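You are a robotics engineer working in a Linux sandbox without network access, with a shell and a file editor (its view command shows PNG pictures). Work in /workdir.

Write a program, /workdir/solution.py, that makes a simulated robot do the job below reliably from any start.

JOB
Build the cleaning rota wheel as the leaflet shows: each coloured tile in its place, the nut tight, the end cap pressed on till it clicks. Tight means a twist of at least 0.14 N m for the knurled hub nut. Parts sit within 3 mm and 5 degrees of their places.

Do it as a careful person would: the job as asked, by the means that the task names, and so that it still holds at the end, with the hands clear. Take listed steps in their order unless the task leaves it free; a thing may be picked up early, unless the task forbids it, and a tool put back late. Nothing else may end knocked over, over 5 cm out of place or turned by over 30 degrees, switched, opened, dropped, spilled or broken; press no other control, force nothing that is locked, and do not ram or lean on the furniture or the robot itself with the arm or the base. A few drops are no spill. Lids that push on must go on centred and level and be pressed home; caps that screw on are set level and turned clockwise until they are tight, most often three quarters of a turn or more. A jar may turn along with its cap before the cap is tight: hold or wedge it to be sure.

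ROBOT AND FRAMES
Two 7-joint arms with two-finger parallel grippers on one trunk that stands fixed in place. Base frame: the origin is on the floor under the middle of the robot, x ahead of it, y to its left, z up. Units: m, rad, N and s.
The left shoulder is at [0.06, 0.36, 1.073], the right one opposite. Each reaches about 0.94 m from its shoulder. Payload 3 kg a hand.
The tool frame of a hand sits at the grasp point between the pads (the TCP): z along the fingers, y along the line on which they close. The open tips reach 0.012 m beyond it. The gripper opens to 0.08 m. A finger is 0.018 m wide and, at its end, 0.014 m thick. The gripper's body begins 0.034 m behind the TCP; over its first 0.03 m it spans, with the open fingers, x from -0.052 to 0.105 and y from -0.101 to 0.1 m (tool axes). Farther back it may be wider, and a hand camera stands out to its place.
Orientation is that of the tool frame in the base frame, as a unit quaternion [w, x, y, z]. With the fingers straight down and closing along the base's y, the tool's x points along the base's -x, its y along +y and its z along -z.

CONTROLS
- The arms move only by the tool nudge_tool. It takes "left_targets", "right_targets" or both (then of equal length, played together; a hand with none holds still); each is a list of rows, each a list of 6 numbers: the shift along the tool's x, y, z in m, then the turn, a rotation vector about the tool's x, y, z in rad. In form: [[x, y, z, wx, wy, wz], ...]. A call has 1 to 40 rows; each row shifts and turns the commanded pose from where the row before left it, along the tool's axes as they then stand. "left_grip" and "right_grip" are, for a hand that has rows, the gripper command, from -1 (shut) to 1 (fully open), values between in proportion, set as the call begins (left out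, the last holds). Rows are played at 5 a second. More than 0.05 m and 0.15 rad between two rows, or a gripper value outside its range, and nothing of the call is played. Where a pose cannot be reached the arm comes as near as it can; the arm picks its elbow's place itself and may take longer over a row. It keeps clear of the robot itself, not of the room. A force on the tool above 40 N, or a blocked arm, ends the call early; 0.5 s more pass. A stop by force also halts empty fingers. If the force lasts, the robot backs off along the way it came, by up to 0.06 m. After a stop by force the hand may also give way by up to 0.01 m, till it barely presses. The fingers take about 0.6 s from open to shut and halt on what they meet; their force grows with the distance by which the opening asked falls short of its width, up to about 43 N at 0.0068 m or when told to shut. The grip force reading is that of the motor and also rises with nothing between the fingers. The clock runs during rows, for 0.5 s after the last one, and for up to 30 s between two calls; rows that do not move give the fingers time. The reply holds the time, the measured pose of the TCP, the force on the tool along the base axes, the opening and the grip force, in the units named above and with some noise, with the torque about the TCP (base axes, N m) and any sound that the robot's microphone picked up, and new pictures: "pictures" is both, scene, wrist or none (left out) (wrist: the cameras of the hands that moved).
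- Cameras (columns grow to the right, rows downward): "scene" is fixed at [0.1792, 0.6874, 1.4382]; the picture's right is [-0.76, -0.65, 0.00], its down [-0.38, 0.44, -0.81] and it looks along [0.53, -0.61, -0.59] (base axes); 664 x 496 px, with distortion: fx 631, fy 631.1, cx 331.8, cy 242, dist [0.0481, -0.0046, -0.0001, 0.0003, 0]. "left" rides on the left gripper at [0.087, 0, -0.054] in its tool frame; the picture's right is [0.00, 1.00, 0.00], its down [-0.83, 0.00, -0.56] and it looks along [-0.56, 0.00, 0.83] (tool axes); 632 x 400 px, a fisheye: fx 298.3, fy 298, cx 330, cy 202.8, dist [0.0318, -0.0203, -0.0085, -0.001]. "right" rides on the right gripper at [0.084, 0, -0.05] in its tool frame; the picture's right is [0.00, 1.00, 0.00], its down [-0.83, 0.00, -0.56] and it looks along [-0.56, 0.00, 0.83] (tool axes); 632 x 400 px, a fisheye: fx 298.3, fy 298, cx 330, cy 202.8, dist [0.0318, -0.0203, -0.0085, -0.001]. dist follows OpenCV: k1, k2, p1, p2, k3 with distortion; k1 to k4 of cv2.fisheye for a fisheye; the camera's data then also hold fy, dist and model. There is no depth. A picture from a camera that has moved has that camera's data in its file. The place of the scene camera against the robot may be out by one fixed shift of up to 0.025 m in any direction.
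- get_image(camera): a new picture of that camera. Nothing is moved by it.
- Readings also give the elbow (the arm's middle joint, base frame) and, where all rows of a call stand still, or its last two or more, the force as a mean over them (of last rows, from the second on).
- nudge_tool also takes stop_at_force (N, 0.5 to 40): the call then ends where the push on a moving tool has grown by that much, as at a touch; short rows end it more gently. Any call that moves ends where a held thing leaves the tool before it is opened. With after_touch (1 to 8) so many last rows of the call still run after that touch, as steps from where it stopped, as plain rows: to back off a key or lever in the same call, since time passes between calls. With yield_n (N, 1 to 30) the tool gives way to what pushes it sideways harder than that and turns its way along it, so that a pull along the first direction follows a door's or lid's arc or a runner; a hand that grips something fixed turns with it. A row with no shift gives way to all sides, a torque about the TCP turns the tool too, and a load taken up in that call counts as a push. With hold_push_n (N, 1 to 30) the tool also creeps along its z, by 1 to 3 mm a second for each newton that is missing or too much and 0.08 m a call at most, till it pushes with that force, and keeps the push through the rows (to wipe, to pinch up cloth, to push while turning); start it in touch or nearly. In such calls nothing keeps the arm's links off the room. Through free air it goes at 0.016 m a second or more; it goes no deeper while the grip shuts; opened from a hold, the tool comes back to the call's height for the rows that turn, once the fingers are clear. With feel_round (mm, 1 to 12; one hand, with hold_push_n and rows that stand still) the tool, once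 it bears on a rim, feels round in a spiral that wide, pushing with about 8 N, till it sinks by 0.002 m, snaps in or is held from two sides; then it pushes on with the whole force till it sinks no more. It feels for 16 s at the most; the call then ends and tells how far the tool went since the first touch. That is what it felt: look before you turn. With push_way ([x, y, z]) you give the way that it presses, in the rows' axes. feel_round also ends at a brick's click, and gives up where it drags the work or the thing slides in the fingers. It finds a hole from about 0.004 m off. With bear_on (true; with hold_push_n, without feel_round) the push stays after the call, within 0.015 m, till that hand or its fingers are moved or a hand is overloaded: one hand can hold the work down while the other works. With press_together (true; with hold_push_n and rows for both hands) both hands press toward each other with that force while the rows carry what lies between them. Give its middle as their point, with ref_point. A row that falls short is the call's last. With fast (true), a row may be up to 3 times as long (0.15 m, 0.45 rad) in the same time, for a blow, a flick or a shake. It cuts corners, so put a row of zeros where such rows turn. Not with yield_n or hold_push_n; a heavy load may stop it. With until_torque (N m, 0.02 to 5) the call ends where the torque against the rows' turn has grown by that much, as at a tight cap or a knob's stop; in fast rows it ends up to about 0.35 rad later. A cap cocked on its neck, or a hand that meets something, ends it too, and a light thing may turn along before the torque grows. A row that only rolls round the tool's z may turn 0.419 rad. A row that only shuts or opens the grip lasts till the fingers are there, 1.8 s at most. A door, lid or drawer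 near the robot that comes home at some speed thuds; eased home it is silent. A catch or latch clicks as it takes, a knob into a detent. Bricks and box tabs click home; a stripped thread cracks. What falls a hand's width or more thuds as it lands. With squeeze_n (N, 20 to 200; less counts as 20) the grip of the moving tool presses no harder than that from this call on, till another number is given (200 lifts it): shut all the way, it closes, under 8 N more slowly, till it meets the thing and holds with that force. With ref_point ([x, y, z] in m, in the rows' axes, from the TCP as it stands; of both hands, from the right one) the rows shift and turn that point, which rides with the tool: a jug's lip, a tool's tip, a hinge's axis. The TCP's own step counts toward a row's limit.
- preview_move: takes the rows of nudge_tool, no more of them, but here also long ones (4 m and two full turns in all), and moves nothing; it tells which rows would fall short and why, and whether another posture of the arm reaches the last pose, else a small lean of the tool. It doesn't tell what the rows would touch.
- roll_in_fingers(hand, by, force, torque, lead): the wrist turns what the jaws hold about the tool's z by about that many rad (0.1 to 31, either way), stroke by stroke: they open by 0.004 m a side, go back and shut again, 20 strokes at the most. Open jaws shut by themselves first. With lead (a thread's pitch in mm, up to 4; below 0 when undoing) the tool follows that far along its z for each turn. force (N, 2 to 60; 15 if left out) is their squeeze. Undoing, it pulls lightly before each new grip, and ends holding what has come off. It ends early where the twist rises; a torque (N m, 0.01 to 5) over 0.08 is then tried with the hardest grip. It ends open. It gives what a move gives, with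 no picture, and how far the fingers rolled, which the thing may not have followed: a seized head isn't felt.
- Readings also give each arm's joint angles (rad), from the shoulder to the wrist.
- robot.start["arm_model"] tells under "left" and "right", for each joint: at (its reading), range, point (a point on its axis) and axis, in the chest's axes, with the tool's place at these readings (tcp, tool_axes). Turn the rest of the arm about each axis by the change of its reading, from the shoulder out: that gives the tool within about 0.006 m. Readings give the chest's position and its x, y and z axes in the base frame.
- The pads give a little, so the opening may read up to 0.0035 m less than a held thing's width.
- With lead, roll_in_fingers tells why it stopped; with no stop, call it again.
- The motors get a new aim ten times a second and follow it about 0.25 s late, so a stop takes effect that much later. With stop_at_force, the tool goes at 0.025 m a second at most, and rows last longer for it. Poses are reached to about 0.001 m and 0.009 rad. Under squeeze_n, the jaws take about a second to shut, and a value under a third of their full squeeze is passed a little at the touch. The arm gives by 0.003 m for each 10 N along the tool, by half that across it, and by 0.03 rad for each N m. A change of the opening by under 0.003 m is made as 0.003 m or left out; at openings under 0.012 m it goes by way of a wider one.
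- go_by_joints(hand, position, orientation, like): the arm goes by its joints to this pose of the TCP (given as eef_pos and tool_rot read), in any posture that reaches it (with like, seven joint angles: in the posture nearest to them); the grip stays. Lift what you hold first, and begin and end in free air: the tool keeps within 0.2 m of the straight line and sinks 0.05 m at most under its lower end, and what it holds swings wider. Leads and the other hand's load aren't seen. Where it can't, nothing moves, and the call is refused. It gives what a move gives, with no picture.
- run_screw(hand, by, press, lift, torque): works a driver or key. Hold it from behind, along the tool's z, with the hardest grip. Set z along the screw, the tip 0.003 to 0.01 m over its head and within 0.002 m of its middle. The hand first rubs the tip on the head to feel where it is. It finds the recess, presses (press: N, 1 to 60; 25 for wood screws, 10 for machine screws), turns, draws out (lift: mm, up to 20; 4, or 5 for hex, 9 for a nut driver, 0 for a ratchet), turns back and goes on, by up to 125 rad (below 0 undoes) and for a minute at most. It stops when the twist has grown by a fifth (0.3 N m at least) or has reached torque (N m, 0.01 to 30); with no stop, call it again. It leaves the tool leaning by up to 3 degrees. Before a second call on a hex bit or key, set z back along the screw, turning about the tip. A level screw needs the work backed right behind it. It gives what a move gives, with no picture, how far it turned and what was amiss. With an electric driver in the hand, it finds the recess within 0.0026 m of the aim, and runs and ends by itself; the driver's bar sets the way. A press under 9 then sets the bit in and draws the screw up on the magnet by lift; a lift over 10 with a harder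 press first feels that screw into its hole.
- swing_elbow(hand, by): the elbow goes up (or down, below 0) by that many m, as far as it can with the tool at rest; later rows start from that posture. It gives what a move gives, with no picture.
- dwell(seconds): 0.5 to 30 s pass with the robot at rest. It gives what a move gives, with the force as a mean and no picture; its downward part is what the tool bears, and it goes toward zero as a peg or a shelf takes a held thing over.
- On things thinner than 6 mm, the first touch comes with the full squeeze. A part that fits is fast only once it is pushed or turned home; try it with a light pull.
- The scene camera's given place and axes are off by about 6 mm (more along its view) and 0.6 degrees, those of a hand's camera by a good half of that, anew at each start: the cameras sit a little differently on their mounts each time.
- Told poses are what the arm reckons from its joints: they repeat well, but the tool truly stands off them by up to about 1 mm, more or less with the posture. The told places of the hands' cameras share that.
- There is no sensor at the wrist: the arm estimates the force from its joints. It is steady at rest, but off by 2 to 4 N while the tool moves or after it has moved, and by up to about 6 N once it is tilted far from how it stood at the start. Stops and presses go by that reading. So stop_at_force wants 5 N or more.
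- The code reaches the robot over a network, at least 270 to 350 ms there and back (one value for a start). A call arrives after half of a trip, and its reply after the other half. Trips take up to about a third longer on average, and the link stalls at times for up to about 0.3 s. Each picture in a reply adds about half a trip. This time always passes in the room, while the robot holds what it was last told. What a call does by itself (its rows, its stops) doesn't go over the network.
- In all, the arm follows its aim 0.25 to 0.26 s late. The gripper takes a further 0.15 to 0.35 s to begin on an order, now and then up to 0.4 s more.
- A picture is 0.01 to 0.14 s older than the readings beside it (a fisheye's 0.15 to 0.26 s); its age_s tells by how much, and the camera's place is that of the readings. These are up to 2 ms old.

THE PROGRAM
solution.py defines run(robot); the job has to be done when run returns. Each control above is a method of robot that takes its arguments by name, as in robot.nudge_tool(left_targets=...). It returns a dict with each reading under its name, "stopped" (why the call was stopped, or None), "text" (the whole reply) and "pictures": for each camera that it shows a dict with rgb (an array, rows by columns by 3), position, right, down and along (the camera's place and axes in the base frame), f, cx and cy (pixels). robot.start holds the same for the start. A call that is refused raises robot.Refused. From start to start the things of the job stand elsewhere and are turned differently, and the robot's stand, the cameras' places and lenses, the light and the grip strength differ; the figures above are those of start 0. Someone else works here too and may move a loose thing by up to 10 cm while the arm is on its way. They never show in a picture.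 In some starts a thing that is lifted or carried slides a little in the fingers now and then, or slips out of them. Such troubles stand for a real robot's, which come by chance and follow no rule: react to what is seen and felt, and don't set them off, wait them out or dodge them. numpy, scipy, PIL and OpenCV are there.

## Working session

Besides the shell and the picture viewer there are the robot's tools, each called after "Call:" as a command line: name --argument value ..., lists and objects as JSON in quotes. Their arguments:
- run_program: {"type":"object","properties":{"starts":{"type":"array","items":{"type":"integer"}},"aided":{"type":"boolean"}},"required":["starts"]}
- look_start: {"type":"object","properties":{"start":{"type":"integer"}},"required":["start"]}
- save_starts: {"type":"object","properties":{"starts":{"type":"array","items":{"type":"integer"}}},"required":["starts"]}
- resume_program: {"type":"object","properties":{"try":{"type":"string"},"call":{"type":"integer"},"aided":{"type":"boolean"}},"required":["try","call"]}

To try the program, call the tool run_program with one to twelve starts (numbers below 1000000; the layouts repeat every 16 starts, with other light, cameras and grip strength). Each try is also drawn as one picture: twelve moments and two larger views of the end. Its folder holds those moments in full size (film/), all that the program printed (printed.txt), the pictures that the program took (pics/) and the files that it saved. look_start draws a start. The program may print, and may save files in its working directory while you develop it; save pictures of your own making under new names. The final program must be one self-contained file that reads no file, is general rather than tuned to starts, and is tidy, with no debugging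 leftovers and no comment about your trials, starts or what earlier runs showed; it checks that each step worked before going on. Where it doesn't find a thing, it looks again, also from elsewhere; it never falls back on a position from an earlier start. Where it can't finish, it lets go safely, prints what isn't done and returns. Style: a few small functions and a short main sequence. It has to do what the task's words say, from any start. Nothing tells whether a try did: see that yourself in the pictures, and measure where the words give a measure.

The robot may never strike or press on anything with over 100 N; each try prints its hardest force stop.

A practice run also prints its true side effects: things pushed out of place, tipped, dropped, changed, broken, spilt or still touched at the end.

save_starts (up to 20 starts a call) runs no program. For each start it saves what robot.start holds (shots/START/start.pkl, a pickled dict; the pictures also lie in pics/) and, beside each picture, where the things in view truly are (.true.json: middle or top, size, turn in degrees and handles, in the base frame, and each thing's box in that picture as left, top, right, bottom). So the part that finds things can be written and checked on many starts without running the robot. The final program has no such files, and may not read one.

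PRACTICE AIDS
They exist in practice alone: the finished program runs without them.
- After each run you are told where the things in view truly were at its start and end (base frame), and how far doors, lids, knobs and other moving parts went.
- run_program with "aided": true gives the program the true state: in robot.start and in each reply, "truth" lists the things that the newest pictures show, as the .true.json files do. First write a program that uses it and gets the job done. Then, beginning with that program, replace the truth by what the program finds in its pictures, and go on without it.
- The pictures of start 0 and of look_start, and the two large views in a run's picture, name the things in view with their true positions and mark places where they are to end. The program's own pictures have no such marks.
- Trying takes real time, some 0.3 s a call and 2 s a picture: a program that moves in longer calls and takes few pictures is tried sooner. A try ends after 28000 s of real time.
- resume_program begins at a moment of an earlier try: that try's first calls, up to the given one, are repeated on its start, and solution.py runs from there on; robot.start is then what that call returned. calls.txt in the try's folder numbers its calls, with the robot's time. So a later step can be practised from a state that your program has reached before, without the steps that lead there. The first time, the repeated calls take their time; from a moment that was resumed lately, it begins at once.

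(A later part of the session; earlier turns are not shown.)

```bash
cd /workdir; cat dev/p1_model.py dev/p2_vision.py
```

```text
"""Builds the cleaning rota wheel as its leaflet shows.

Poses are 4x4 matrices in the robot's base frame. A waypoint is (x, y, z, aim, lean, roll): the
fingers point down, leaning toward the heading `aim`, with the hand's camera on the upper side.
"""
import functools
import itertools

import cv2
import numpy as np
from scipy.optimize import differential_evolution, least_squares
from scipy.spatial import ConvexHull
from scipy.spatial.transform import Rotation

DEG = np.pi / 180
TABLE = 0.74                                   # height of the table's top
TABLE_X, TABLE_Y = (0.50, 1.06), (-0.55, 0.62)  # the stretch of it that is searched; a wall bounds the right
PLATE, RIB, POST = 0.014, 0.0198, 0.101        # heights on the rota base
SHOULDER = 0.073                               # where the post widens below its thread
NUT_LOOSE, NUT_TIGHT, PITCH = 0.081, 0.0735, 1.25   # the nut's height where the thread takes it and when tight; mm a turn
TORQUE = 0.3                                   # N m: twice what counts as tight
NEAR = np.array([0.67, 0.05])                  # with its post here, all of the base is in reach
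FARTHEST = 0.755                               # up to this x the hands reach the post from above


class Trouble(Exception):
    """A step did not work."""


# ---------------------------------------------------------------- geometry

def frame(shift=(0, 0, 0), turn=(0, 0, 0)):
    pose = np.eye(4)
    pose[:3, :3], pose[:3, 3] = Rotation.from_rotvec(turn).as_matrix(), shift
    return pose


def twist(pose):
    """Shift and rotation vector of a pose."""
    return np.r_[pose[:3, 3], Rotation.from_matrix(pose[:3, :3]).as_rotvec()]


def between(first, second):
    return np.linalg.inv(first) @ second


def moved(pose, points):
    return np.asarray(points) @ pose[:3, :3].T + pose[:3, 3]


def raised(pose, height):
    return frame((0, 0, height)) @ pose


def heading(pose):
    return np.arctan2(pose[1, 0], pose[0, 0])


def tilt(pose):
    return np.arccos(np.clip(pose[2, 2], -1, 1))


def near(first, second, shift, turn):
    change = twist(between(first, second))
    return np.linalg.norm(change[:3]) < shift and np.linalg.norm(change[3:]) < turn


def levelled(pose):
    return frame(pose[:3, 3], (0, 0, heading(pose)))


def toward(angle):
    return np.array([np.cos(angle), np.sin(angle), 0.0])


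def wrapped(angle):
    return (angle + np.pi) % (2 * np.pi) - np.pi


def tool_pose(waypoint):
    """The tool's pose at a waypoint, or its poses at an array of them."""
    waypoint = np.asarray(waypoint, float)
    turn = Rotation.from_euler("ZYX", waypoint[..., 3:].reshape(-1, 3) * (1, -1, 1)).as_matrix()
    pose = np.tile(np.eye(4), (len(turn), 1, 1))
    pose[:, :3, :3], pose[:, :3, 3] = turn * (1, -1, -1), waypoint[..., :3].reshape(-1, 3)
    return pose.reshape(waypoint.shape[:-1] + (4, 4))


def as_waypoint(pose):
    return np.r_[pose[:3, 3], Rotation.from_matrix(pose[:3, :3] * (1, -1, -1)).as_euler("ZYX") * (1, -1, 1)]


def filled_in(route, step=0.02, turn=0.1):
    """The waypoints of a route, with more between them."""
    points = [np.asarray(route[0], float)]
    for start, end in zip(route, route[1:]):
        change = np.subtract(end, start)
        count = max(np.linalg.norm(change[:3]) / step, np.abs(change[3:]).sum() / turn, 1)
        points.extend(np.linspace(start, end, int(np.ceil(count)) + 1)[1:])
    return np.array(points)


def circle(radius, count=36):
    return np.array([radius * toward(a)[:2] for a in np.arange(count) * 2 * np.pi / count])


def rectangle(x0, x1, y0, y1):
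    return np.array([(x0, y0), (x1, y0), (x1, y1), (x0, y1)])


def at_height(outline, z):
    return np.c_[outline, np.full(len(outline), z)]


def prism(outline, low, high):
    """A convex solid, as the planes that bound it."""
    hull = ConvexHull(np.r_[at_height(outline, low), at_height(outline, high)])
    return np.unique(hull.equations.round(7), axis=0)


def placed(pose, solids):
    return [planes @ np.linalg.inv(pose) for planes in solids]


def distance(solids, points):
    """About how far each point lies outside the solids."""
    return np.min([(planes[:, :3] @ points.T + planes[:, 3:]).max(0) for planes in solids], axis=0)


def hidden(eye, points, solids, margin):
    """Which points a solid covers: the line of sight passes all its planes inward before it passes one outward."""
    covered, rays = np.zeros(len(points), bool), np.ascontiguousarray((points - eye).T, np.float32)
    for planes in solids:
        outside = planes[:, :3] @ eye + planes[:, 3] - margin
        pace = (-planes[:, :3] / outside[:, None]).astype(np.float32)
        covered |= (pace[outside > 0] @ rays).min(0, initial=np.inf) > (pace[outside < 0] @ rays).max(0, initial=1)
    return covered


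def rim(outline, z, spacing, inward=False):
    """Points along the edge of a level face, each with the way that leads off the face."""
    rows = []
    for start, end in zip(outline, np.roll(outline, -1, axis=0)):
        length = np.linalg.norm(end - start)
        out = (end - start)[::-1] * (1, -1) / length * (-1 if inward else 1)
        count = max(1, int(length / spacing))
        rows += [(*(start + (end - start) * (i + 0.5) / count), z, *out, 0) for i in range(count)]
    return np.array(rows)


def surface(outline, z, spacing=0.005):
    """Points all over a level face."""
    low, high = outline.min(0), outline.max(0)
    grid = at_height(np.mgrid[low[0]:high[0]:spacing, low[1]:high[1]:spacing].reshape(2, -1).T, z)
    return np.r_[grid[distance([prism(outline, z - 1, z + 1)], grid) < 0], rim(outline, z, spacing / 2)[:, :3]]


def hand_shapes(opening):
    """Palm, wrist, the block on the hand's back, fingers and camera, as prisms in the tool frame."""
    half = opening / 2
    shapes = [(rectangle(-0.021, 0.021, -0.101, 0.101), -0.06, -0.034),
              (rectangle(-0.030, 0.030, -0.104, 0.104), -0.12, -0.06),
              (circle(0.06, 8), -0.2, -0.105),
              (rectangle(-0.052, 0, -0.018, 0.018), -0.08, -0.045)]
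    for side in (-1, 1):
        shapes += [(rectangle(-0.009, 0.009, side * half, side * (half + 0.014)), -0.034, 0.012),
                   (rectangle(-0.011, 0.011, side * half, side * (half + 0.026)), -0.034, -0.012)]
    return shapes + [(rectangle(0, 0.07, -0.008, 0.008), -0.096, -0.07),
                     (rectangle(0.068, 0.106, -0.017, 0.017), -0.085, -0.046)]


@functools.lru_cache
def hand_solids(opening):
    return [prism(*shape) for shape in hand_shapes(opening)]


def hand_bottom(waypoint, opening):
    """The height of the hand's lowest corner."""
    corners = np.vstack([at_height(outline, end) for outline, _, end in hand_shapes(opening)])
    return moved(tool_pose(waypoint), corners)[:, 2].min()


# ---------------------------------------------------------------- the kit

# Print that repeats round a part: how often, the bearing of one mark, its radii, and whether it is light (1) or dark (-1)
SPOKES = (6, 30 * DEG, np.r_[0.027:0.034:0.001, 0.06:0.064:0.001], -1)
WEEKS = (4, -2.4 * DEG, np.linspace(0.019, 0.025, 7), 1)


class Part:
    """A part of the kit. Its frame lies in the middle of its underside; `seat` is its place on the base."""

    def __init__(self, name, colour, tiers, seat=None, bore=0.0, marks=None):
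        self.name, self.colour, self.seat, self.bore, self.marks = name, colour, seat, bore, marks
        self.outline, self.face = tiers[0]
        self.is_tile = seat is not None and len(self.outline) == 4
        self.height = tiers[-1][1]
        self.grip_from = 0.0075 if self.height > 0.017 or self.is_tile else 0.002   # the fingertips stay above this
        self.width, self.radius = np.ptp(tiers[-1][0][:, 0]), np.linalg.norm(self.outline, axis=1).max()
        self.solids = [prism(outline, 0, top) for outline, top in tiers]
        self.points = np.vstack([surface(outline, top) for outline, top in tiers])
        self.corners = np.vstack([at_height(outline, z) for outline, top in tiers for z in (0, top)])
        self.edges = rim(self.outline, self.face, 0.003)
        if bore:
            self.edges = np.r_[self.edges, rim(circle(bore, 16), self.height, 1, inward=True)]
        self.turns = range(0, 360, 8) if self.is_tile else [0]   # the headings in which it is sought
        self.mottled = []                                        # where its colour tells nothing
        self.domed = False                                       # closed on top, which blends into its side
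        self.pose, self.done = None, False
        self.stopovers = []                                      # where it has been laid down on its way

    def middle(self, pose):
        return moved(pose, (0, 0, self.height / 2))

    def pose_about(self, middle, turn):
        return frame(middle, turn) @ frame((0, 0, -self.height / 2))

    def contour(self, eye):
        """The edges that show to an eye in the part's frame."""
        edges = self.edges.copy()
        if self.domed:
            edges[np.sum(edges[:, 3:] * (eye - edges[:, :3]), axis=1) > 0, 2] = 0
        return edges


def make_tile(name, colour, bearing):
    outline = np.array([(-0.0221, -0.0323), (0.0221, -0.0578), (0.0221, 0.0578), (-0.0221, 0.0323)])
    seat = frame(0.08225 * toward(bearing * DEG) + (0, 0, PLATE), (0, 0, bearing * DEG))
    return Part(name + " tile", colour, [(outline, 0.016)], seat)


def make_ring(name, colour, tiers, seat, bore=0.00435, marks=None):
    tiers = [(circle(radius), top) for radius, top in tiers]
    return Part(name, colour, tiers, frame((0, 0, seat)), bore, marks)


def make_cap():
    cap = make_ring("end cap", (4, 12, 0.3), [(0.009, 0.0155)], 0.093, bore=0)
    cap.domed = True
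    cap.corners = np.vstack([at_height(circle(radius), z) for radius, z in ((0.009, 0), (0.009, 0.0135), (0.0068, 0.0168))])
    return cap


def make_base():
    """The base's frame lies under its post, with x leading away from the label."""
    plate, label = rectangle(-0.138, 0.114, -0.13, 0.13), rectangle(-0.135, -0.115, -0.121, 0.121)
    base = Part("base", (38, 9, 0.25), [(plate, PLATE)])
    hexagon = circle(1 / np.cos(30 * DEG), 6)[::-1, ::-1]
    edges = [rim(plate, PLATE, 0.008), rim(label, PLATE, 0.008, inward=True)]
    edges[0] = edges[0][(edges[0][:, 3] < 0.5) | (np.abs(edges[0][:, 1]) > 0.07)]
    for apothem, inward in (0.0558, True), (0.0595, False), (0.105, True), (0.1086, False):
        edges.append(rim(hexagon * apothem, RIB, 0.008, inward))
    spoke = rim(rectangle(0.073, 0.12, -0.0013, 0.0013), RIB, 0.008)
    spoke = spoke[spoke[:, 3] == 0]
    for bearing in np.arange(30, 360, 60) * DEG:
        edges.append(moved(frame(turn=(0, 0, bearing)), spoke.reshape(-1, 3)).reshape(-1, 6))
    base.edges = np.vstack(edges)
    ribs = base.edges[base.edges[:, 2] > PLATE, :3]
    post = [at_height(circle(0.004, 6), z) for z in np.linspace(PLATE, POST, 20)]
    base.points = np.vstack([base.points, ribs, *post])
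    base.solids.append(prism(circle(0.004, 8), 0, POST))
    base.turns, base.mottled = range(-42, 43, 3), [prism(hexagon * 0.1086, -1, 1), prism(label, -1, 1)]
    return base


def make_leaflet():
    """The leaflet leans back from its lower edge, in the middle of which its frame lies."""
    leaflet = Part("leaflet", "white", [(rectangle(0, 0.018, -0.21, 0.21), 0.004)])
    leaflet.turns, leaflet.mottled = range(-30, 31, 2), [prism(rectangle(0.018, 0.1, -0.3, 0.3), -1, 1)]
    leaflet.points = np.array([(0.45 * z, y, z) for y in np.linspace(-0.215, 0.215, 44) for z in np.arange(0, 0.27, 0.01)])
    leaflet.solids = [np.array([(-0.91, 0, 0.41, 0), (0, -1, 0, -0.21), (0, 1, 0, -0.21), (1, 0, 0, -0.2)])]
    return leaflet


def make_kit():
    """The parts in the leaflet's order. A colour is (hue, its spread, least saturation), white or black."""
    return dict(
        blue=make_tile("blue", (221, 20, 0.35), 300),
        yellow=make_tile("yellow", (56, 12, 0.45), 240),
        red=make_tile("red", (4, 12, 0.3), 180),
        purple=make_tile("purple", (282, 22, 0.25), 120),
        green=make_tile("green", (123, 22, 0.25), 60),
        orange=make_tile("orange", (28, 11, 0.68), 0),
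        spacer=make_ring("spacer bush", "white", [(0.0193, 0.018)], PLATE),
        wheel=make_ring("room number wheel", "white", [(0.067, 0.005), (0.0175, 0.019)], 0.032, marks=SPOKES),
        disc=make_ring("week disc", (175, 18, 0.35), [(0.0274, 0.012)], 0.051, marks=WEEKS),
        collar=make_ring("brass collar", (42, 12, 0.58), [(0.01325, 0.010)], 0.063),
        nut=make_ring("hub nut", "black", [(0.0159, 0.016)], NUT_LOOSE),
        cap=make_cap())


# ---------------------------------------------------------------- seeing

class View:
    """A picture from a hand's camera."""

    def __init__(self, picture, arm):
        self.picture, self.arm, self.tool = picture, arm, arm.pose
        self.rgb = picture["rgb"].astype(np.float32)
        axes = Rotation.from_matrix(np.array([picture[axis] for axis in ("right", "down", "along")]).T)
        self.told = frame(picture["position"], axes.as_rotvec())
        self.hand = placed(arm.pose, hand_solids(arm.opening)[:-2])

    @property
    def camera(self):
        return self.told @ self.arm.mount_error

    def pixels(self, points):
        lens, seen = self.picture, moved(np.linalg.inv(self.camera), points)
        across = np.hypot(seen[..., 0], seen[..., 1]) + 1e-12
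        angle = np.arctan2(across, seen[..., 2]).clip(0, 1.3)
        scale = angle * np.polyval([*lens["dist"][::-1], 1], angle ** 2) / across
        return seen[..., :2] * scale[..., None] * (lens["f"], lens["fy"]) + (lens["cx"], lens["cy"])

    def colours(self, pixels):
        pixels = np.atleast_2d(pixels).astype(np.float32)
        return cv2.remap(self.rgb, pixels[..., 0], pixels[..., 1], cv2.INTER_CUBIC)

    def shows(self, points, solids=()):
        """Which points lie in the picture, and not behind the hand or one of the solids."""
        pixels, eye = self.pixels(points), self.camera[:3, 3]
        shown = np.all((pixels > 4) & (pixels < np.subtract(self.rgb.shape[1::-1], 5)), axis=1)
        shown &= np.linalg.norm(pixels - (self.picture["cx"], self.picture["cy"]), axis=1) < 1.04 * self.picture["f"]
        shown[shown] = ~hidden(eye, points[shown], [*self.hand, *solids], 0.0015)
        return shown


def table_grid(z, step):
    x, y = np.mgrid[TABLE_X[0]:TABLE_X[1]:step, TABLE_Y[0]:TABLE_Y[1]:step]
    return np.dstack([x, y, np.full_like(x, z)])


def table_grey(view):
    points = table_grid(TABLE, 0.01)[:38].reshape(-1, 3)
    colours = view.colours(view.pixels(points[view.shows(points)])[None])[0]
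    return np.median(colours[np.argsort(np.ptp(colours, axis=1) / (colours.max(1) + 1))[:len(colours) // 2]], axis=0)


def likeness(view, grid, colour):
    """How well the picture has a colour, from 0 to 1, at the points of a level grid."""
    balanced = (view.colours(view.pixels(grid)).clip(1) / table_grey(view)).astype(np.float32)
    hue, saturation, value = cv2.split(cv2.cvtColor(cv2.blur(balanced, (2, 2), anchor=(0, 0)), cv2.COLOR_RGB2HSV))
    if colour == "white":
        return ((value - 1.2) / 0.5).clip(0, 1) * ((0.3 - saturation) / 0.1).clip(0, 1)
    if colour in ("black", "hole"):
        size = int((0.05 if colour == "black" else 0.014) / (grid[1, 0, 0] - grid[0, 0, 0]))
        darker = ((0.7 - value / cv2.morphologyEx(value, cv2.MORPH_CLOSE, np.ones((size, size)))) / 0.2).clip(0, 1)
        return darker * ((0.7 - value) / 0.2).clip(0, 1) if colour == "black" else darker
    middle, spread, least = colour
    off = np.abs((hue - middle + 180) % 360 - 180) / spread
    return ((1.3 - off) / 0.5).clip(0, 1) * ((saturation - least) / 0.1 + 0.5).clip(0, 1) * (value > 0.35)


def stencil(part, turn, step):
    """Masks of a part's face and of a band round it, as they lie in a grid."""
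    reach = int((part.radius + 0.012) / step)
    cells = np.mgrid[-reach:reach + 1, -reach:reach + 1].reshape(2, -1).T * step
    local = moved(frame(turn=(0, 0, -turn)), at_height(cells, 0))
    outside = distance([prism(part.outline, -1, 1)], local)
    face, band = outside < -0.001, (outside > 0.003) & (outside < 0.011)
    plain = distance(part.mottled, local) > 0 if part.mottled else True
    return [(mask / mask.sum()).reshape(2 * reach + 1, -1).astype(np.float32) for mask in (face & plain, band & plain)]


def guesses(view, part, solids, rest=TABLE):
    """The likeliest poses of a part that lies flat at the height `rest`, from its colour and outline."""
    step = 0.003 if part.mottled else 0.002
    grid = table_grid(rest + part.face * (1 if part.colour == "white" else 0.6), step)
    shown = view.shows(grid.reshape(-1, 3), solids).reshape(grid.shape[:2]).astype(np.float32)
    alike = (likeness(view, grid, part.colour) * shown).astype(np.float32)
    scores = []
    for turn in part.turns:
        face, band = stencil(part, turn * DEG, step)
        inside, outside, seen = (cv2.filter2D(image, -1, mask, borderType=cv2.BORDER_CONSTANT)
                                 for image, mask in ((alike, face), (alike, band), (shown, face)))
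        scores.append(inside / seen.clip(0.85) - outside)
    best, turn = np.max(scores, axis=0), np.take(part.turns, np.argmax(scores, axis=0))
    for _ in range(3):
        cell = np.unravel_index(best.argmax(), best.shape)
        if best[cell] < 0.3:
            return
        yield frame((*grid[cell][:2], rest), (0, 0, turn[cell] * DEG))
        best[np.linalg.norm(grid - grid[cell], axis=2) < 0.02] = 0


def face_colours(view, edges, pose):
    """The colour of a face just inside each of its edges: one hue, but lit or shaded as the picture shows."""
    samples = view.colours(view.pixels(moved(pose, edges[:, :3] - 0.003 * edges[:, 3:]))[None])[0]
    usual = np.median(samples, axis=0)
    nearest = np.linalg.norm(edges[:, None, :3] - edges[:, :3], axis=2).argsort(1)[:, :7]
    return np.outer(np.median((samples.sum(1) / (usual.sum() + 1))[nearest], axis=1).clip(0.2, 1.6), usual)


def find_edges(view, edges, pose, inside, reach):
    """Seeks the picture's edges up to `reach` pixels across the expected ones, leaving the colour `inside`."""
    points, out = edges[:, :3], edges[:, 3:]
    pixels = view.pixels(moved(pose, points))
    along = view.pixels(moved(pose, points + 1e-4 * np.cross((0, 0, 1), out))) - pixels
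    along /= np.linalg.norm(along, axis=1, keepdims=True)
    across = along[:, ::-1] * (1, -1)
    across *= np.sign(np.sum(across * (view.pixels(moved(pose, points + 1e-4 * out)) - pixels), axis=1))[:, None]
    offsets = np.arange(-round(reach) - 2.5, round(reach) + 2.6, 0.5)
    line = pixels[:, None] + offsets[:, None] * across[:, None]
    colours = np.mean([view.colours(line + side * along[:, None]) for side in (-1.5, -0.5, 0.5, 1.5)], axis=0)
    slope = colours[:, 5:-3] - colours[:, 3:-5]
    if inside is None:
        strength, weight = -slope @ (0.6, 0.4, 0), 1
    else:
        unlike = np.linalg.norm(colours - inside[:, None], axis=2) / (np.linalg.norm(inside, axis=1)[:, None] + 20)
        strength = np.linalg.norm(slope, axis=2)
        weight = np.exp(-(unlike[:, :-8] / 0.35) ** 2) * (unlike[:, 8:] > unlike[:, :-8])
    peak = (strength >= np.roll(strength, 1, axis=1)) & (strength > np.roll(strength, -1, axis=1))
    score = (strength * weight * peak * np.exp(-0.5 * (offsets[4:-4] / reach) ** 2))[:, 1:-1]
    row, best = np.arange(len(edges)), score.argmax(1) + 1
    before, top, after = (strength[row, best + shift] for shift in (-1, 0, 1))
    offset = offsets[4 + best] + 0.25 * (before - after) / np.minimum(before - 2 * top + after, -1e-6)
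    return pixels + offset[:, None] * across, across, score.max(1) > 4


def refine(view, part, start, spread, solids, about, search):
    """Refines a part's pose on its edges. `spread` tells how far it may be off, along and about the axes of
    the frame `about` (its own if none). Returns the pose and the share of its edges that bear it out."""
    about = start if about is None else about
    local, spread, state = between(about, start), np.r_[spread, 0.2], np.zeros(7)

    def pose_at(values):
        return about @ frame(values[:3], values[3:6]) @ local

    first = np.clip(search * view.picture["f"] / np.linalg.norm(view.camera[:3, 3] - start[:3, 3]), 3, 16)
    for reach in first, first * 0.7, max(first * 0.4, 2.5), 2, 2:
        pose = pose_at(state)
        edges = part.contour(between(pose, view.camera)[:3, 3])
        edges = edges[view.shows(moved(pose, edges[:, :3]), solids)]
        if part.name == "base" and reach > 5:
            edges = edges[edges[:, 2] < RIB]
        if len(edges) < 12:
            return start, 0.0
        inside = None if part.name == "base" else face_colours(view, edges, pose)
        pixels, across, found = find_edges(view, edges, pose, inside, reach)

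        def misses(values):
            return np.sum((view.pixels(moved(pose_at(values), edges[:, :3])) - pixels) * across, axis=1) + values[6]

        slopes = np.array([misses(state + nudge) - misses(state) for nudge in np.diag(spread) * 1e-3]).T * 1e3
        for scale in np.array([0.6, 0.3, 0.2, 0.15]) * reach:
            miss = misses(state)
            weight = found / (scale ** 2 + miss ** 2) * 0.5
            normal = slopes.T @ (slopes * weight[:, None]) + np.eye(7)
            state = state - spread * np.linalg.solve(normal, slopes.T @ (miss * weight) + state / spread)
    share = np.sum(found & (np.abs(misses(state)) < 0.7)) / max(len(edges), min(0.4 * len(part.edges), 50))
    return pose_at(state), share


def fit(view, part, start, spread, solids=(), about=None, search=0.006):
    """As `refine`; but a tile's long edges match even if it lies farther along them, so it is sought there too."""
    pose, share = refine(view, part, start, spread, solids, about, search)
    for shift in 0.008, -0.008, 0.016, -0.016:
        if part.is_tile and 0.4 < share < 0.9:
            other, its_share = refine(view, part, start @ frame((0, shift, 0)), spread, solids, about, search)
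            if its_share > share + 0.05:
                pose, share = other, its_share
    return pose, share


FOUND, CONFIRMED = 0.7, 0.42   # the share of edges that it takes to find a thing anew, and where it is expected
ON_TABLE = (0.006, 0.006, 0.0004, 0.002, 0.002, 0.1)
ANYHOW = (0.006, 0.006, 0.006, 0.05, 0.05, 0.1)
ON_POST = (0.0005, 0.0005, 0.006, 0.01, 0.01, 0.1)
IN_HAND = (0.003, 0.001, 0.002, 0.01, 0.03, 0.02)


def search(view, part, solids, spread=ON_TABLE, rest=TABLE):
    """The best fit of a part anywhere in a picture."""
    best = None, 0.0
    for guess in guesses(view, part, solids, rest):
        best = max(best, fit(view, part, guess, spread, solids), key=lambda result: result[1])
        if best[1] > 0.9:
            break
    return best


class Silhouette:
    """Where a picture has a part's colour, as seen on a level patch just above the part."""

    def __init__(self, view, part, middle, solids):
        self.part, self.eye, self.step = part, view.camera[:3, 3], (part.radius + 0.025) / 70
        sight = self.eye - middle
        x, y = np.mgrid[-70:71, -70:71] * self.step
        self.patch = np.dstack([x, y, 0 * x]) + middle + sight / sight[2] * (part.height / 2 + 0.008)
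        self.shown = view.shows(self.patch.reshape(-1, 3), solids).reshape(x.shape)
        self.alike = likeness(view, self.patch, part.colour) * self.shown

    def drawn(self, points):
        """The cells of the patch that the hull of the points covers."""
        rays, origin = points - self.eye, self.patch[0, 0]
        cells = (self.eye + rays * (origin[2] - self.eye[2]) / rays[:, 2:] - origin)[:, 1::-1] / self.step
        hull = cv2.convexHull((cells * 16).astype(np.int32))
        return cv2.fillConvexPoly(np.zeros(self.shown.shape, np.uint8), hull, 1, shift=4) > 0

    def match(self, pose):
        """How well the part in this pose would cover that colour, from 0 to 1."""
        covered = self.drawn(moved(pose, self.part.corners)) & self.shown
        both = self.alike[covered].sum()
        return both / (np.count_nonzero(covered) + self.alike.sum() - both + 50)


def candidates(views, part, solids):
    """Level poses, at the heights of the things it can lie on, where pictures have a part's colour or its bore."""
    for view, height in itertools.product(views, TABLE + np.array([0, 0.015, 0.033, 0.057, SHOULDER, 0.093])):
        yield from guesses(view, part, solids, height)
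        if part.bore:
            bore = Part("bore", "hole", [(circle(part.bore), 0.001)])
            yield from (raised(pose, -part.height) for pose in guesses(view, bore, solids, height + part.height))


def evidence(views, part, pose, solids):
    """How well the part's colour and edges in all pictures bear out a pose, from 0 to 2."""
    return np.mean([Silhouette(view, part, part.middle(pose), solids).match(pose)
                    + fit(view, part, pose, ANYHOW, solids)[1] ** 2 for view in views])


def free_pose(views, part, rough, solids):
    """The pose near a rough one, tilted in any way, that agrees best with the part's colour in all pictures."""
    def pose_at(values):
        turn = frame(turn=(*values[3:5], 0)) @ frame(turn=(0, 0, heading(rough) + values[5] * part.is_tile))
        return part.pose_about(part.middle(rough) + values[:3], twist(turn)[3:])

    silhouettes = [Silhouette(view, part, part.middle(rough), solids) for view in views]
    tipped = 0.6 if part.radius > 0.05 else 1.7
    bounds = [(-most, most) for most in (0.012, 0.012, 0.016, tipped, tipped, 0.3)]
    result = differential_evolution(lambda values: -np.mean([each.match(pose_at(values)) for each in silhouettes]),
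                                    bounds, maxiter=50, tol=0.002, polish=False, seed=0)
    return pose_at(result.x), -result.fun


def crossing(eyes, points):
    """The point nearest to all lines of sight from the eyes through the points."""
    rays = (points - eyes) / np.linalg.norm(points - eyes, axis=1, keepdims=True)
    across = np.eye(3) - 0.99 * rays[:, :, None] * rays[:, None]
    return np.linalg.solve(across.sum(0), np.einsum("nij,nj->i", across, points))


def exact_pose(views, part, rough, solids):
    """A part's pose by pictures from several sides, or None: first by its colour, then by its edges if they are clear."""
    pose, match = free_pose(views, part, rough, solids)
    level = part.pose_about(part.middle(pose), (0, 0, heading(pose if tilt(pose) < 30 * DEG else rough)))
    options = [[fit(view, part, start, ANYHOW, solids) for view in views] for start in (rough, level, pose)]
    fits = options[np.argmax([np.mean([share for _, share in fits]) for fits in options] + np.array([0.05, 0.05, 0]))]
    clear = [(share, view, found) for view, (found, share) in zip(views, fits) if share > FOUND]
    if len(clear) < min(len(views), 2) or (part.domed and tilt(pose) > 50 * DEG):
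        return pose if match > 0.3 else None
    _, view, best = max(clear, key=lambda each: each[0])
    middle = crossing(*np.array([(view.camera[:3, 3], part.middle(found)) for _, view, found in clear]).swapaxes(0, 1))
    return by_print(view, part, part.pose_about(middle, twist(best)[3:]))


def shows_bore(views, part, pose):
    """Whether the middle of a part's top is much darker than its rim."""
    rings = moved(pose, np.array([at_height(circle(radius, 12), part.height) for radius in (0.0015, 0.006)]))
    middle, outer = np.transpose([view.colours(view.pixels(rings)).mean((1, 2)) for view in views])
    return np.median(middle / (outer + 1)) < 0.65


def read_print(view, part, pose):
    """How clearly the print on a round part's face shows, and the least angle by which it is turned from the pose."""
    count, bearing, radii, sign = part.marks
    rings = moved(pose, np.array([at_height(circle(radius, 360), part.face) for radius in radii]))
    shade = view.colours(view.pixels(rings)) @ (0.7, 0.3, 0) + 1
    ground = np.median([np.roll(shade, shift, axis=1) for shift in range(-40, 41, 4)], axis=0)
    ink = (sign * (shade / ground - 1) - 0.1).clip(0, 0.5) * view.shows(rings.reshape(-1, 3)).reshape(shade.shape)
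    wave = np.mean(ink * np.exp(1j * count * (np.arange(360) * DEG - bearing)))
    return abs(wave), np.angle(wave) / count


def by_print(view, part, pose):
    """A part's pose, turned to match its print if it has any."""
    return pose @ frame(turn=(0, 0, read_print(view, part, pose)[1])) if part.marks else pose


def right_way_up(views, part, pose):
    """The cap and the disc have the same outline upside down, but the cap's bore is below and the disc's print on top."""
    if part.domed and tilt(pose) < 50 * DEG and shows_bore(views, part, pose):
        return part.pose_about(part.middle(pose), (3.1, 0, 0))
    if part.marks is not WEEKS:
        return pose
    eyes = np.array([between(pose, view.camera)[:3, 3] for view in views])
    facing = eyes[:, 2] / np.linalg.norm(eyes, axis=1)
    best = np.abs(facing).argmax()
    over = pose @ frame((0, 0, part.height), (np.pi, 0, 0))
    seen, unseen = (pose, over) if facing[best] > 0 else (over, pose)
    return seen if read_print(views[best], part, seen)[0] > 0.02 else unseen
```

```bash
cd /workdir; cat dev/p3_arm.py; sed -n 1,330p dev/p4_job.py
```

```text
# ---------------------------------------------------------------- moving

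FREE_AIR = TABLE + 0.19   # the fingertips clear everything on the table from here up


def in_free_air(waypoint):
    return np.r_[waypoint[:2], max(waypoint[2], FREE_AIR), waypoint[3:]]


class Chain:
    """An arm's kinematics, for many postures at once."""

    def __init__(self, model, chest, lane):
        self.lane = lane   # the span of y that is free for the elbow, the wrist and the hand
        self.zero, (self.low, self.high) = np.array(model["at"]), np.array(model["range"]).T
        self.points, self.axes = np.add(model["point"], chest), np.array(model["axis"])
        self.tcp, self.turn = np.add(model["tcp"], chest), np.array(model["tool_axes"]).T
        self.mirror = np.sign(self.axes[0, 2])

    def forward(self, joints):
        turn, shift, points, axes = np.eye(3)[None], np.zeros((len(joints), 3)), [], []
        for point, axis, change in zip(self.points, self.axes, (joints - self.zero).T):
            points.append(turn @ point + shift)
            axes.append(np.broadcast_to(turn @ axis, shift.shape))
            turn = turn @ Rotation.from_rotvec(np.outer(change, axis)).as_matrix()
            shift = points[-1] - turn @ point
        return turn @ self.tcp + shift, turn @ self.turn, np.stack(points, 1), np.stack(axes, 1)

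    def step(self, joints, goals, damping):
        """One least-motion step toward the goals; also the miss before it and the joints' places."""
        tcp, turn, points, axes = self.forward(joints)
        spin = Rotation.from_matrix(goals[:, :3, :3] @ turn.transpose(0, 2, 1)).as_rotvec()
        miss = np.c_[goals[:, :3, 3] - tcp, 0.3 * spin]
        slopes = np.concatenate([np.cross(axes, tcp[:, None] - points), 0.3 * axes], 2)
        change = (slopes @ np.linalg.solve(slopes.transpose(0, 2, 1) @ slopes + damping * np.eye(6), miss[..., None]))
        change = change[..., 0] / (np.abs(change).max(1) / 0.4).clip(1)
        return (joints + change).clip(self.low, self.high), np.linalg.norm(miss, axis=1), points

    def postures(self, waypoints, wrist):
        """Elbow-up postures for the waypoints, begun from the angles `wrist` of the last joint."""
        reach = waypoints[:, :2] - self.points[0, :2]
        joints = np.tile([0, 0.7, 0, 1.5, 0, 0.9, 0], (len(waypoints), 1))
        joints[:, 0], joints[:, 6] = self.mirror * np.arctan2(reach[:, 1], reach[:, 0]), wrist
        for damping in [1e-2] * 8 + [1e-3] * 8 + [1e-4] * 4:
            joints = self.step(joints, tool_pose(waypoints), damping)[0]
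        return joints

    def strain(self, joints, routes):
        """How near the arm comes to its limits and to the sides of its lane along routes; infinite if it cannot follow."""
        worst, joints = np.zeros(len(routes)), joints.copy()
        for leg in range(routes.shape[1] - 1):
            change = routes[:, leg + 1] - routes[:, leg]
            for share in np.linspace(0, 1, int(np.abs(change / np.repeat((0.05, 0.25), 3)).max()) + 2)[1:]:
                live = np.flatnonzero(np.isfinite(worst))
                if len(live):
                    goals = tool_pose(routes[live, leg] + share * change[live])
                    for _ in range(3):
                        joints[live], miss, points = self.step(joints[live], goals, 1e-4)
                    worst[live] = np.maximum(worst[live], self.unease(joints[live], miss, points))
        return worst

    def unease(self, joints, miss, points):
        room = np.minimum(joints - self.low, self.high - joints).min(1)
        stretch = np.linalg.norm(points[:, 5] - points[:, 0], axis=1)
        aside = np.minimum(points[:, 3:, 1] - self.lane[0], self.lane[1] - points[:, 3:, 1]).min(1)
        cost = (((0.35 - room) / 0.15).clip(0) ** 2 + ((stretch - 0.69) / 0.012).clip(0) ** 2
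                + ((0.045 - aside) / 0.02).clip(0) ** 2 + joints[:, 2] ** 2 + 0.2 * joints[:, 4] ** 2)
        able = (miss < 0.002) & (room > 0.1) & (stretch < 0.716) & (aside > 0) & (joints[:, 3] > 0.5)
        return np.where(able, cost, np.inf)

    def rate(self, routes):
        """For each route the best posture to begin it in, and its strain."""
        if not routes:
            return [], []
        routes = np.array(routes, float)
        begins = np.array([self.postures(routes[:, 0], wrist) for wrist in (-2.6, -0.8, 1.0)])
        strains = np.array([self.strain(joints, routes) for joints in begins])
        return begins[strains.argmin(0), np.arange(len(routes))], strains.min(0)


class Arm:
    """One arm with its gripper and camera."""

    def __init__(self, robot, side):
        self.robot, self.side = robot, side
        lane, home = ((-0.13, 0.75), (0.42, 0.52)) if side == "left" else ((TABLE_Y[0] + 0.125, 0.28), (0.4, -0.36))
        self.chain = Chain(robot.start["arm_model"][side], robot.start["chest position"], lane)
        self.shoulder = self.chain.points[0]
        self.home = np.array([*home, TABLE + 0.3, np.pi, 0, 0])
        self.mount_error, self.parked, self.heard = np.eye(4), False, ""
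        self.read(robot.start)

    def read(self, reply):
        w, x, y, z = reply[self.side + "_tool_rot"]
        self.pose = frame(reply[self.side + "_eef_pos"], Rotation.from_quat((x, y, z, w)).as_rotvec())
        self.joints = np.array(reply[self.side + "_joint angles"])
        self.opening, self.force = reply[self.side + "_opening"], np.array(reply[self.side + "_force"])
        self.reply, self.heard = reply, self.heard + str(reply.get("heard") or "")
        return reply["stopped"]

    def call(self, control, **arguments):
        """Uses one of the robot's controls. Returns why it stopped early, if it did."""
        try:
            return self.read(getattr(self.robot, control)(**arguments))
        except self.robot.Refused as refusal:
            raise Trouble(f"the {self.side} arm refused a move ({refusal})") from None

    def bearing(self, point):
        """The heading from the shoulder to a point."""
        return np.arctan2(point[1] - self.shoulder[1], point[0] - self.shoulder[0])

    def span(self, pose):
        """How far from the shoulder a pose lies, seen from above."""
        return np.linalg.norm(pose[:2, 3] - self.shoulder[:2])

    def nudge(self, rows, opening=None, **options):
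        if opening is not None:
            options[self.side + "_grip"] = float(np.clip(opening / 0.04 - 1, -1, 1))
        options[self.side + "_targets"] = np.array(rows, float).tolist()
        return self.call("nudge_tool", **options)

    def grip(self, opening):
        return self.nudge(np.zeros((1, 6)), opening)

    def look(self):
        self.nudge(np.zeros((1, 6)), pictures="wrist")
        return View(self.reply["pictures"][self.side], self)

    def through(self, poses, **options):
        """Moves the tool through poses that lie near each other. Returns why it stopped early, if it did."""
        for first in range(0, len(poses), 40):
            some = [self.pose, *poses[first:first + 40]]
            stopped = self.nudge([twist(between(a, b)) for a, b in zip(some, some[1:])], **options)
            if stopped:
                return stopped
        return None

    def move(self, goal, step=0.025, **options):
        change = twist(between(self.pose, goal))
        count = int(max(np.linalg.norm(change[:3]) / step, np.linalg.norm(change[3:]) / 0.1)) + 1
        return self.through([self.pose @ frame(*(change * (i + 1) / count).reshape(2, 3)) for i in range(count)],
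                            **options)

    def follow(self, route):
        poses = tool_pose(filled_in(route, 0.025))
        if not near(self.pose, poses[0], 0.01, 0.03):
            self.move(poses[0], 0.01)
        return self.through(poses[1:])

    def settle(self, goal, point):
        """Goes to a pose until a point that rides with the tool is there, as far as the joints' grain allows."""
        for attempt in range(5):
            stopped = self.move(goal, 0.01, stop_at_force=10)
            miss = moved(self.pose, point) - moved(goal, point)
            if stopped or np.linalg.norm(miss[:2]) < 0.0004 + 0.0001 * attempt:
                return stopped
        return None

    def feel_down(self):
        """Feels round for the way on, and sinks as far as it leads."""
        self.nudge(np.zeros((3, 6)), hold_push_n=5, feel_round=2, push_way=(-self.pose[2, :3]).tolist())

    def rise(self, height):
        if self.pose[2, 3] < height - 0.002:
            self.move(raised(self.pose, height - self.pose[2, 3]))

    def posture(self, waypoint):
        """The joint angles above a waypoint from which the arm gets down to it, or None."""
        (joints,), (strain,) = self.chain.rate([[in_free_air(waypoint), waypoint]])
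        return joints if np.isfinite(strain) else None

    def travel(self, waypoint, joints=None):
        """Takes the empty hand to a waypoint by way of free air. False if it cannot get there."""
        above, joints = in_free_air(waypoint), self.posture(waypoint) if joints is None else joints
        if joints is None:
            return False
        self.rise(FREE_AIR)
        x, y, z, w = Rotation.from_matrix(tool_pose(above)[:3, :3]).as_quat().tolist()
        try:
            stopped = self.call("go_by_joints", hand=self.side, position=above[:3].tolist(),
                                orientation=[w, x, y, z], like=joints.tolist())
        except Trouble:
            return False
        self.parked = False
        return not stopped and (above[2] == waypoint[2] or not self.move(tool_pose(waypoint)))

    def park(self):
        if not self.parked:
            self.parked = self.travel(self.home)


# ---------------------------------------------------------------- the bench

class Bench:
    """The arms, and what is known of the things on the table."""

    def __init__(self, robot):
        self.arms = [Arm(robot, "left"), Arm(robot, "right")]
        self.base, self.leaflet, self.kit = make_base(), make_leaflet(), make_kit()
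        self.stand, self.facing = NEAR, 0.0   # where the base's post stood at first, and the base's heading then
        self.handled = None                   # the part that a hand went for last
        self.tight = self.clicked = False

    def use(self, arm):
        for other in self.arms:
            if other is not arm:
                other.park()
        return arm

    def place(self, part):
        return self.base.pose @ part.seat

    def stands_at(self, goal):
        return np.linalg.norm(self.base.pose[:2, 3] - goal) < 0.02

    def loose(self):
        return [part for part in self.kit.values() if not part.done]

    def missing(self):
        return [part for part in self.loose() if part.pose is None]

    def others(self, part):
        """The other things whose poses are known, with these poses."""
        things = [thing for thing in (self.base, self.leaflet, *self.kit.values()) if thing is not part]
        poses = [self.place(thing) if thing.done else thing.pose for thing in things]
        return [(thing, pose) for thing, pose in zip(things, poses) if pose is not None]

    def covers(self, part):
        """The solids that can hide a part."""
        return [planes for thing, pose in self.others(part) for planes in placed(pose, thing.solids)]

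    def obstacles(self, part, post=True):
        points = np.vstack([moved(pose, thing.points) for thing, pose in self.others(part)])
        return points if post else points[np.linalg.norm(points[:, :2] - self.base.pose[:2, 3], axis=1) > 0.005]

    def ground(self, part, pose, scale, post=False):
        """The height of what lies under a part's outline, drawn to a scale."""
        points = self.obstacles(part, post)
        under = distance(placed(levelled(pose), [prism(part.outline * scale, -1, 1)]), points) < 0
        return points[under, 2].max(initial=TABLE)

    def could_rest(self, part, pose):
        """Whether a pose is neither sunk into something nor in the air."""
        low, high = self.ground(part, pose, 0.4), self.ground(part, pose, 1 + 0.008 / part.radius, post=True)
        return low - 0.008 < pose[2, 3] < high + 0.008

    def lane(self, goal):
        """Points all over the stretch of table that the base crosses when its post goes to a goal."""
        plate = moved(self.base.pose, surface(self.base.outline, 0, 0.01))
        return np.vstack([plate + np.r_[goal - self.base.pose[:2, 3], 0] * share for share in (0.4, 1)])


def overhead(point, aim, height, lean=35 * DEG):
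    """The waypoint from which the hand's camera, at that height, looks at a point on the table."""
    axes = tool_pose([0, 0, 0, aim, lean, 0])[:3, :3]
    sight = axes @ (-0.56, 0, 0.83)
    return np.r_[(point[0], point[1], TABLE) + sight * height / sight[2] - axes @ (0.086, 0, -0.052), aim, lean, 0]


def sides(arm, point):
    """The aims and leans with which an arm looks at a point from different sides."""
    across = -90 * DEG * np.sign(arm.shoulder[1])
    ahead = [(arm.bearing(point) + turn * DEG, 40 * DEG) for turn in (0, -45, 45)]
    return (np.pi, 0), (across, 0), (across, 30 * DEG), ahead[0], (-across, 0), *ahead[1:]


def sight_base(bench, arm):
    """Pictures of the base from several sides, each with the base's pose in the camera's frame."""
    base, sightings = bench.base, []
    for x, y in (0.56, 0.05), (0.6, 0.15), (0.6, -0.05), (0.52, 0.05):
        if arm.travel(np.array([x, y, TABLE + 0.27, np.pi, 0, 0])):
            found, share = search(arm.look(), base, [], ANYHOW)
            if share > 0.55:
                break
    else:
        raise Trouble("the rota base was not found")
    post = found[:3, 3]
    for (aim, lean), back in zip(sides(arm, post), (0, 0.04, 0.02, 0, 0.06)):
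        if arm.travel(overhead(post - back * toward(arm.bearing(post)), aim, 0.23, lean)):
            view = arm.look()
            pose, share = fit(view, base, found, ANYHOW, search=0.012)
            if share < 0.55:
                pose, share = search(view, base, [], ANYHOW)
            if share > 0.55:
                sightings.append((view, between(view.camera, pose)))
    return sightings


def calibrate(bench, arm):
    """Finds how the camera truly sits on the hand: in the way that makes all sightings of the base agree."""
    def misses(values):
        error, stand = frame(values[:3], values[3:6]), frame(values[6:9], (0, 0, values[9]))
        rows = [twist(between(stand, view.told @ error @ seen)) / np.repeat((0.0005, 0.002), 3)
                for view, seen in sightings]
        return np.r_[np.ravel(rows), values[:6] / np.repeat((0.006, 0.01), 3), (values[8] - TABLE) / 0.0004]

    for _ in range(3):
        sightings = sight_base(bench, bench.use(arm))
        if len(sightings) >= 3:
            last = sightings[-1][0].told @ sightings[-1][1]
            result = least_squares(misses, np.r_[np.zeros(6), last[:2, 3], TABLE, heading(last)], x_scale=1e-3)
            if np.abs(result.fun).max() < 5:
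                arm.mount_error = frame(result.x[:3], result.x[3:6])
                bench.base.pose = frame(result.x[6:9], (0, 0, result.x[9]))
                return
    raise Trouble(f"the {arm.side} camera could not be calibrated")


def measure_base(bench, view, solids=()):
    """Updates the base's pose from a picture; False if the base is not where it was."""
    pose, share = fit(view, bench.base, bench.base.pose, (0.002, 0.002, 0.001, 0.002, 0.002, 0.02),
                      [*bench.covers(bench.base), *solids], search=0.004)
    if share > 0.5:
        bench.base.pose = pose
    return share > 0.5


def find_base(bench, view):
    """Updates the base's pose from a picture, wherever it stands; False if it is not seen."""
    if measure_base(bench, view):
        return True
    base, known = bench.base, bench.base.pose
    for guess in itertools.chain([known], guesses(view, base, [])):
        base.pose = guess   # the parts that are in place go with it
        base.pose = fit(view, base, guess, ON_TABLE, bench.covers(base), search=0.012)[0]
        if measure_base(bench, view):
            return True
    base.pose = known
    return False


def look_round(bench, part):
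    """Pictures of a part from several sides."""
    middle, points, views = part.middle(part.pose), bench.obstacles(part), []
    for arm in sorted(bench.arms, key=lambda arm: arm.span(part.pose)):
        for aim, lean in sides(arm, middle) if len(views) < 3 else ():
            waypoint = lifted(overhead(middle, aim, 0.22, lean), middle[2] - TABLE)
            if len(views) < 5 and clearance(hand_solids(0.08), [waypoint], points) > 0.012:
                if arm.posture(waypoint) is not None and bench.use(arm).travel(waypoint):
                    views.append(arm.look())
    return views


def rough_pose(bench, views, part):
    """The level pose, on top of anything, that the pictures bear out best; None if none will do."""
    solids, poses = bench.covers(part), []
    for pose in candidates(views, part, solids):
        if not any(near(pose, other, 0.004, 0.1) for other in poses) and bench.could_rest(part, pose):
            poses.append(pose)
    scores = [evidence(views, part, pose, solids) for pose in poses]
    return poses[np.argmax(scores)] if max(scores, default=0) > 0.15 else None


def examine(bench, part):
    """Learns how a part lies that is roughly found: it may rest or lean on something, or have tipped over."""
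    views = look_round(bench, part)
    pose = exact_pose(views, part, part.pose, bench.covers(part)) if views else None
    if pose is not None and is_level(pose):
        gap = pose[2, 3] - bench.ground(part, pose, 0.9)
        pose = raised(pose, -gap if abs(gap) < 0.004 else 0)
    part.pose = None if pose is None else right_way_up(views, part, pose)


def survey(bench, doubtful=None):
    """Looks over the table, from one place after another, until the base and the loose parts are found."""
    base_found, views = False, []
    for part in bench.loose():
        part.pose = None
    for x, y in (0.75, 0.04), (0.75, -0.2), (0.75, 0.28), (0.62, 0.38), (0.85, 0.35), (0.82, -0.25), (0.62, -0.3):
        arm = bench.use(bench.arms[y < 0])
        if not arm.travel(overhead((x, y), 0, 0.36)):
            continue
        views.append(arm.look())
        if len(views) == 1 or bench.leaflet.pose is None:
            bench.leaflet.pose = next(guesses(views[-1], bench.leaflet, []), bench.leaflet.pose)
        base_found = base_found or find_base(bench, views[-1])
        for part in sorted(bench.loose(), key=lambda part: -part.radius):
            if part.pose is None or not bench.could_rest(part, part.pose):
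                pose, share = search(views[-1], part, bench.covers(part))
                part.pose = by_print(views[-1], part, pose) if share > FOUND and bench.could_rest(part, pose) else None
        if base_found and not bench.missing():
            break
    for part in bench.loose():
        if part.pose is None or part is doubtful:
            part.pose = rough_pose(bench, views, part) if part.pose is None else part.pose
            if part.pose is not None:
                examine(bench, part)


# ---------------------------------------------------------------- planning

def is_level(pose):
    return tilt(pose) < 5 * DEG


def face_down(part):
    return bool(part.marks and tilt(part.pose) > 145 * DEG)


def lying(part):
    """The pose in which a part is taken to lie: tilted no more than one move of the hand can put right."""
    if is_level(part.pose):
        return levelled(part.pose)
    hinge = np.cross(part.pose[:3, 2], (0, 0, 1))
    excess = frame(turn=hinge / np.linalg.norm(hinge) * max(tilt(part.pose) - 70 * DEG, 0))
    return part.pose_about(part.middle(part.pose), twist(excess @ part.pose)[3:])


def grasps(part, seating):
    """Ways to hold a part: (cost, aim and lean in the part's frame, how far the TCP stands back from its middle)."""
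    if part.is_tile:
        stances = ((30, 0.016), (25, 0.016), (20, 0.022), (35, 0.01)) if seating else \
            ((15, 0), (0, 0), (30, 0.004), (15, 0.022), (0, -0.022))
        return [(rank * 0.4, side * 90 * DEG, lean * DEG, back)
                for side in (-1, 1) for rank, (lean, back) in enumerate(stances)]
    leans, shifts = ((40, 35, 45) if seating else (30, 15, 40, 48)), [0]
    if not is_level(part.pose):
        leans, shifts = (60, 63) if face_down(part) else (15, 30, 0, 40, 48, -12, -22), (0, -0.005, 0.005)
    return [(rank * 0.5 + abs(shift) * 200, aim * DEG, lean * DEG, 0.007 * np.sin(lean * DEG) + shift)
            for aim in range(0, 360, 15) for rank, lean in enumerate(leans) for shift in shifts]


def holding(part, pose, aim, lean, back):
    """The waypoint at which the fingers hold a part that has this pose; the hand rolls only a little with it."""
    tips = 0.012 * np.cos(lean) + 0.009 * abs(np.sin(lean))
    waypoint = as_waypoint(pose @ tool_pose(np.r_[(0, 0, part.grip_from + tips) - back * toward(aim), aim, lean, 0]))
    return np.r_[waypoint[:5], np.clip(waypoint[5], -14 * DEG, 14 * DEG)]


def lifted(waypoint, height):
    return waypoint + (0, 0, height, 0, 0, 0)


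def clearance(solids, waypoints, points):
    """The least distance from solids that ride with the tool to the points."""
    least = 0.02
    for pose in map(tool_pose, waypoints):
        close = points[(np.linalg.norm(points - pose[:3, 3], axis=1) < 0.17) & (points[:, 2] > pose[2, 3] - 0.05)]
        if len(close):
            least = min(least, distance(solids, moved(np.linalg.inv(pose), close)).min())
    return least


class Plan:
    """How an arm takes a part and carries it, turning it, to above its seat or a spot on the table."""

    def __init__(self, arm, part, grasp, start, goal, turn, seating):
        self.arm, self.part, self.grasp, self.seating = arm, part, grasp, seating
        self.start, self.take = start, holding(part, start, *grasp[1:])
        self.goal = frame(goal[:3, 3], (0, 0, self.take[3] + turn - grasp[1]))
        self.put = holding(part, self.goal, *grasp[1:])
        self.put[3] = self.take[3] + turn
        self.hover = TABLE + POST + 0.012 - goal[2, 3] if seating and not part.is_tile else 0.03
        self.cost = grasp[0] + 0.2 * abs(turn) + 3 * abs(self.take[5])
        self.opening, self.joints, self.lift = 0.08, None, 0.04

    def route(self):
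        """Low over the table, then up and on to the seat with the hand trailing; a ring comes in from its own side."""
        side = np.copysign(1, toward(self.put[3] + 90 * DEG) @ (self.take - self.put)[:3])
        way = self.put[3] + side * (180 if self.part.is_tile else 120) * DEG
        before = self.put + np.r_[0.11 * self.seating * toward(way), 0, 0, 0]
        carry = TABLE + self.lift - self.goal[2, 3]
        rise, high = max(TABLE + self.lift - self.start[2, 3], 0.03), max(carry, self.hover)
        return [self.take, lifted(self.take, rise), lifted(before, carry),
                lifted(before, high), lifted(self.put, high), lifted(self.put, self.hover)]

    def room_to_grip(self, points):
        """How wide the fingers may open round the part, and a cost for how near they come to things."""
        descent = [lifted(self.take, height) for height in (0, 0.01, 0.025)]
        beside = points[points[:, 2] > hand_bottom(self.take, self.part.width) - 0.0005]
        for margin in 0.016, 0.011, 0.007:
            room = clearance(hand_solids(self.part.width + margin), descent, beside)
            if room > margin / 4:
                break
        cost = (max(0.008 - room, 0) / 0.003) ** 2 + (0.016 - margin) * 200 if room > 0.001 else np.inf
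        return self.part.width + margin, cost

    def room_to_carry(self, points):
        """Chooses the lowest carrying height that clears everything, and returns a cost for it."""
        part, tall = self.part, points[points[:, 2] > TABLE + 0.03] if self.seating else points
        if (part.is_tile or not self.seating) and clearance(hand_solids(part.width + 0.01), [self.put], tall) < 0.004:
            return np.inf
        load = hand_solids(part.width) + placed(between(tool_pose(self.take), self.start), part.solids)
        for self.lift in (0.04, 0.07, POST + 0.02)[face_down(part):]:
            way = filled_in(self.route()[1:-1], 0.015, 0.15)
            if clearance(load, way, points[points[:, 2] > TABLE + self.lift - 0.012]) > 0.005:
                return (self.lift - 0.04) * 35
        return np.inf


def turns(arm, part, grasp, start, goal, seating):
    """By how much the hand may turn on its way with a part that it holds like this."""
    take = holding(part, start, *grasp[1:])
    askew = abs(tool_pose(take)[:3, 1] @ start[:3, 2])
    if askew > (0.35 if part.is_tile else 0.1) or hand_bottom(take, part.width + 0.016) < TABLE + 0.0005:
        return []
    if part.is_tile or (part.marks and seating):
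        turn = wrapped(heading(goal) + grasp[1] - take[3])
        return [turn, turn - np.sign(turn) * 2 * np.pi][:1 + (abs(turn) > 150 * DEG)]
    if not is_level(start):
        return [0, wrapped(arm.bearing(goal[:3, 3]) - take[3])]
    if abs(wrapped(take[3] - arm.bearing(start[:3, 3]))) > 100 * DEG:
        return []
    return [0] if part.marks else [wrapped(arm.bearing(goal[:3, 3]) + off * DEG - take[3]) for off in (-35, 0, 35)]


def reachable_plans(bench, part, legs, seating):
    """The plans for legs (start, goal, cost) that an arm can follow, cheapest first."""
    found = []
    for arm in bench.arms:
        plans = [(Plan(arm, part, grasp, start, goal, turn, seating), cost)
                 for start, goal, cost in legs if max(arm.span(start), arm.span(goal)) < 0.93
                 for grasp in grasps(part, seating) for turn in turns(arm, part, grasp, start, goal, seating)]
        routes = [[lifted(plan.take, 0.15), *plan.route(), plan.put] for plan, _ in plans]
        for (plan, cost), joints, strain in zip(plans, *arm.chain.rate(routes)):
            plan.joints, plan.cost = joints, plan.cost + cost + strain
            found.append(plan)
    return sorted((plan for plan in found if np.isfinite(plan.cost)), key=lambda plan: plan.cost)


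def clearest(bench, part, plans):
```

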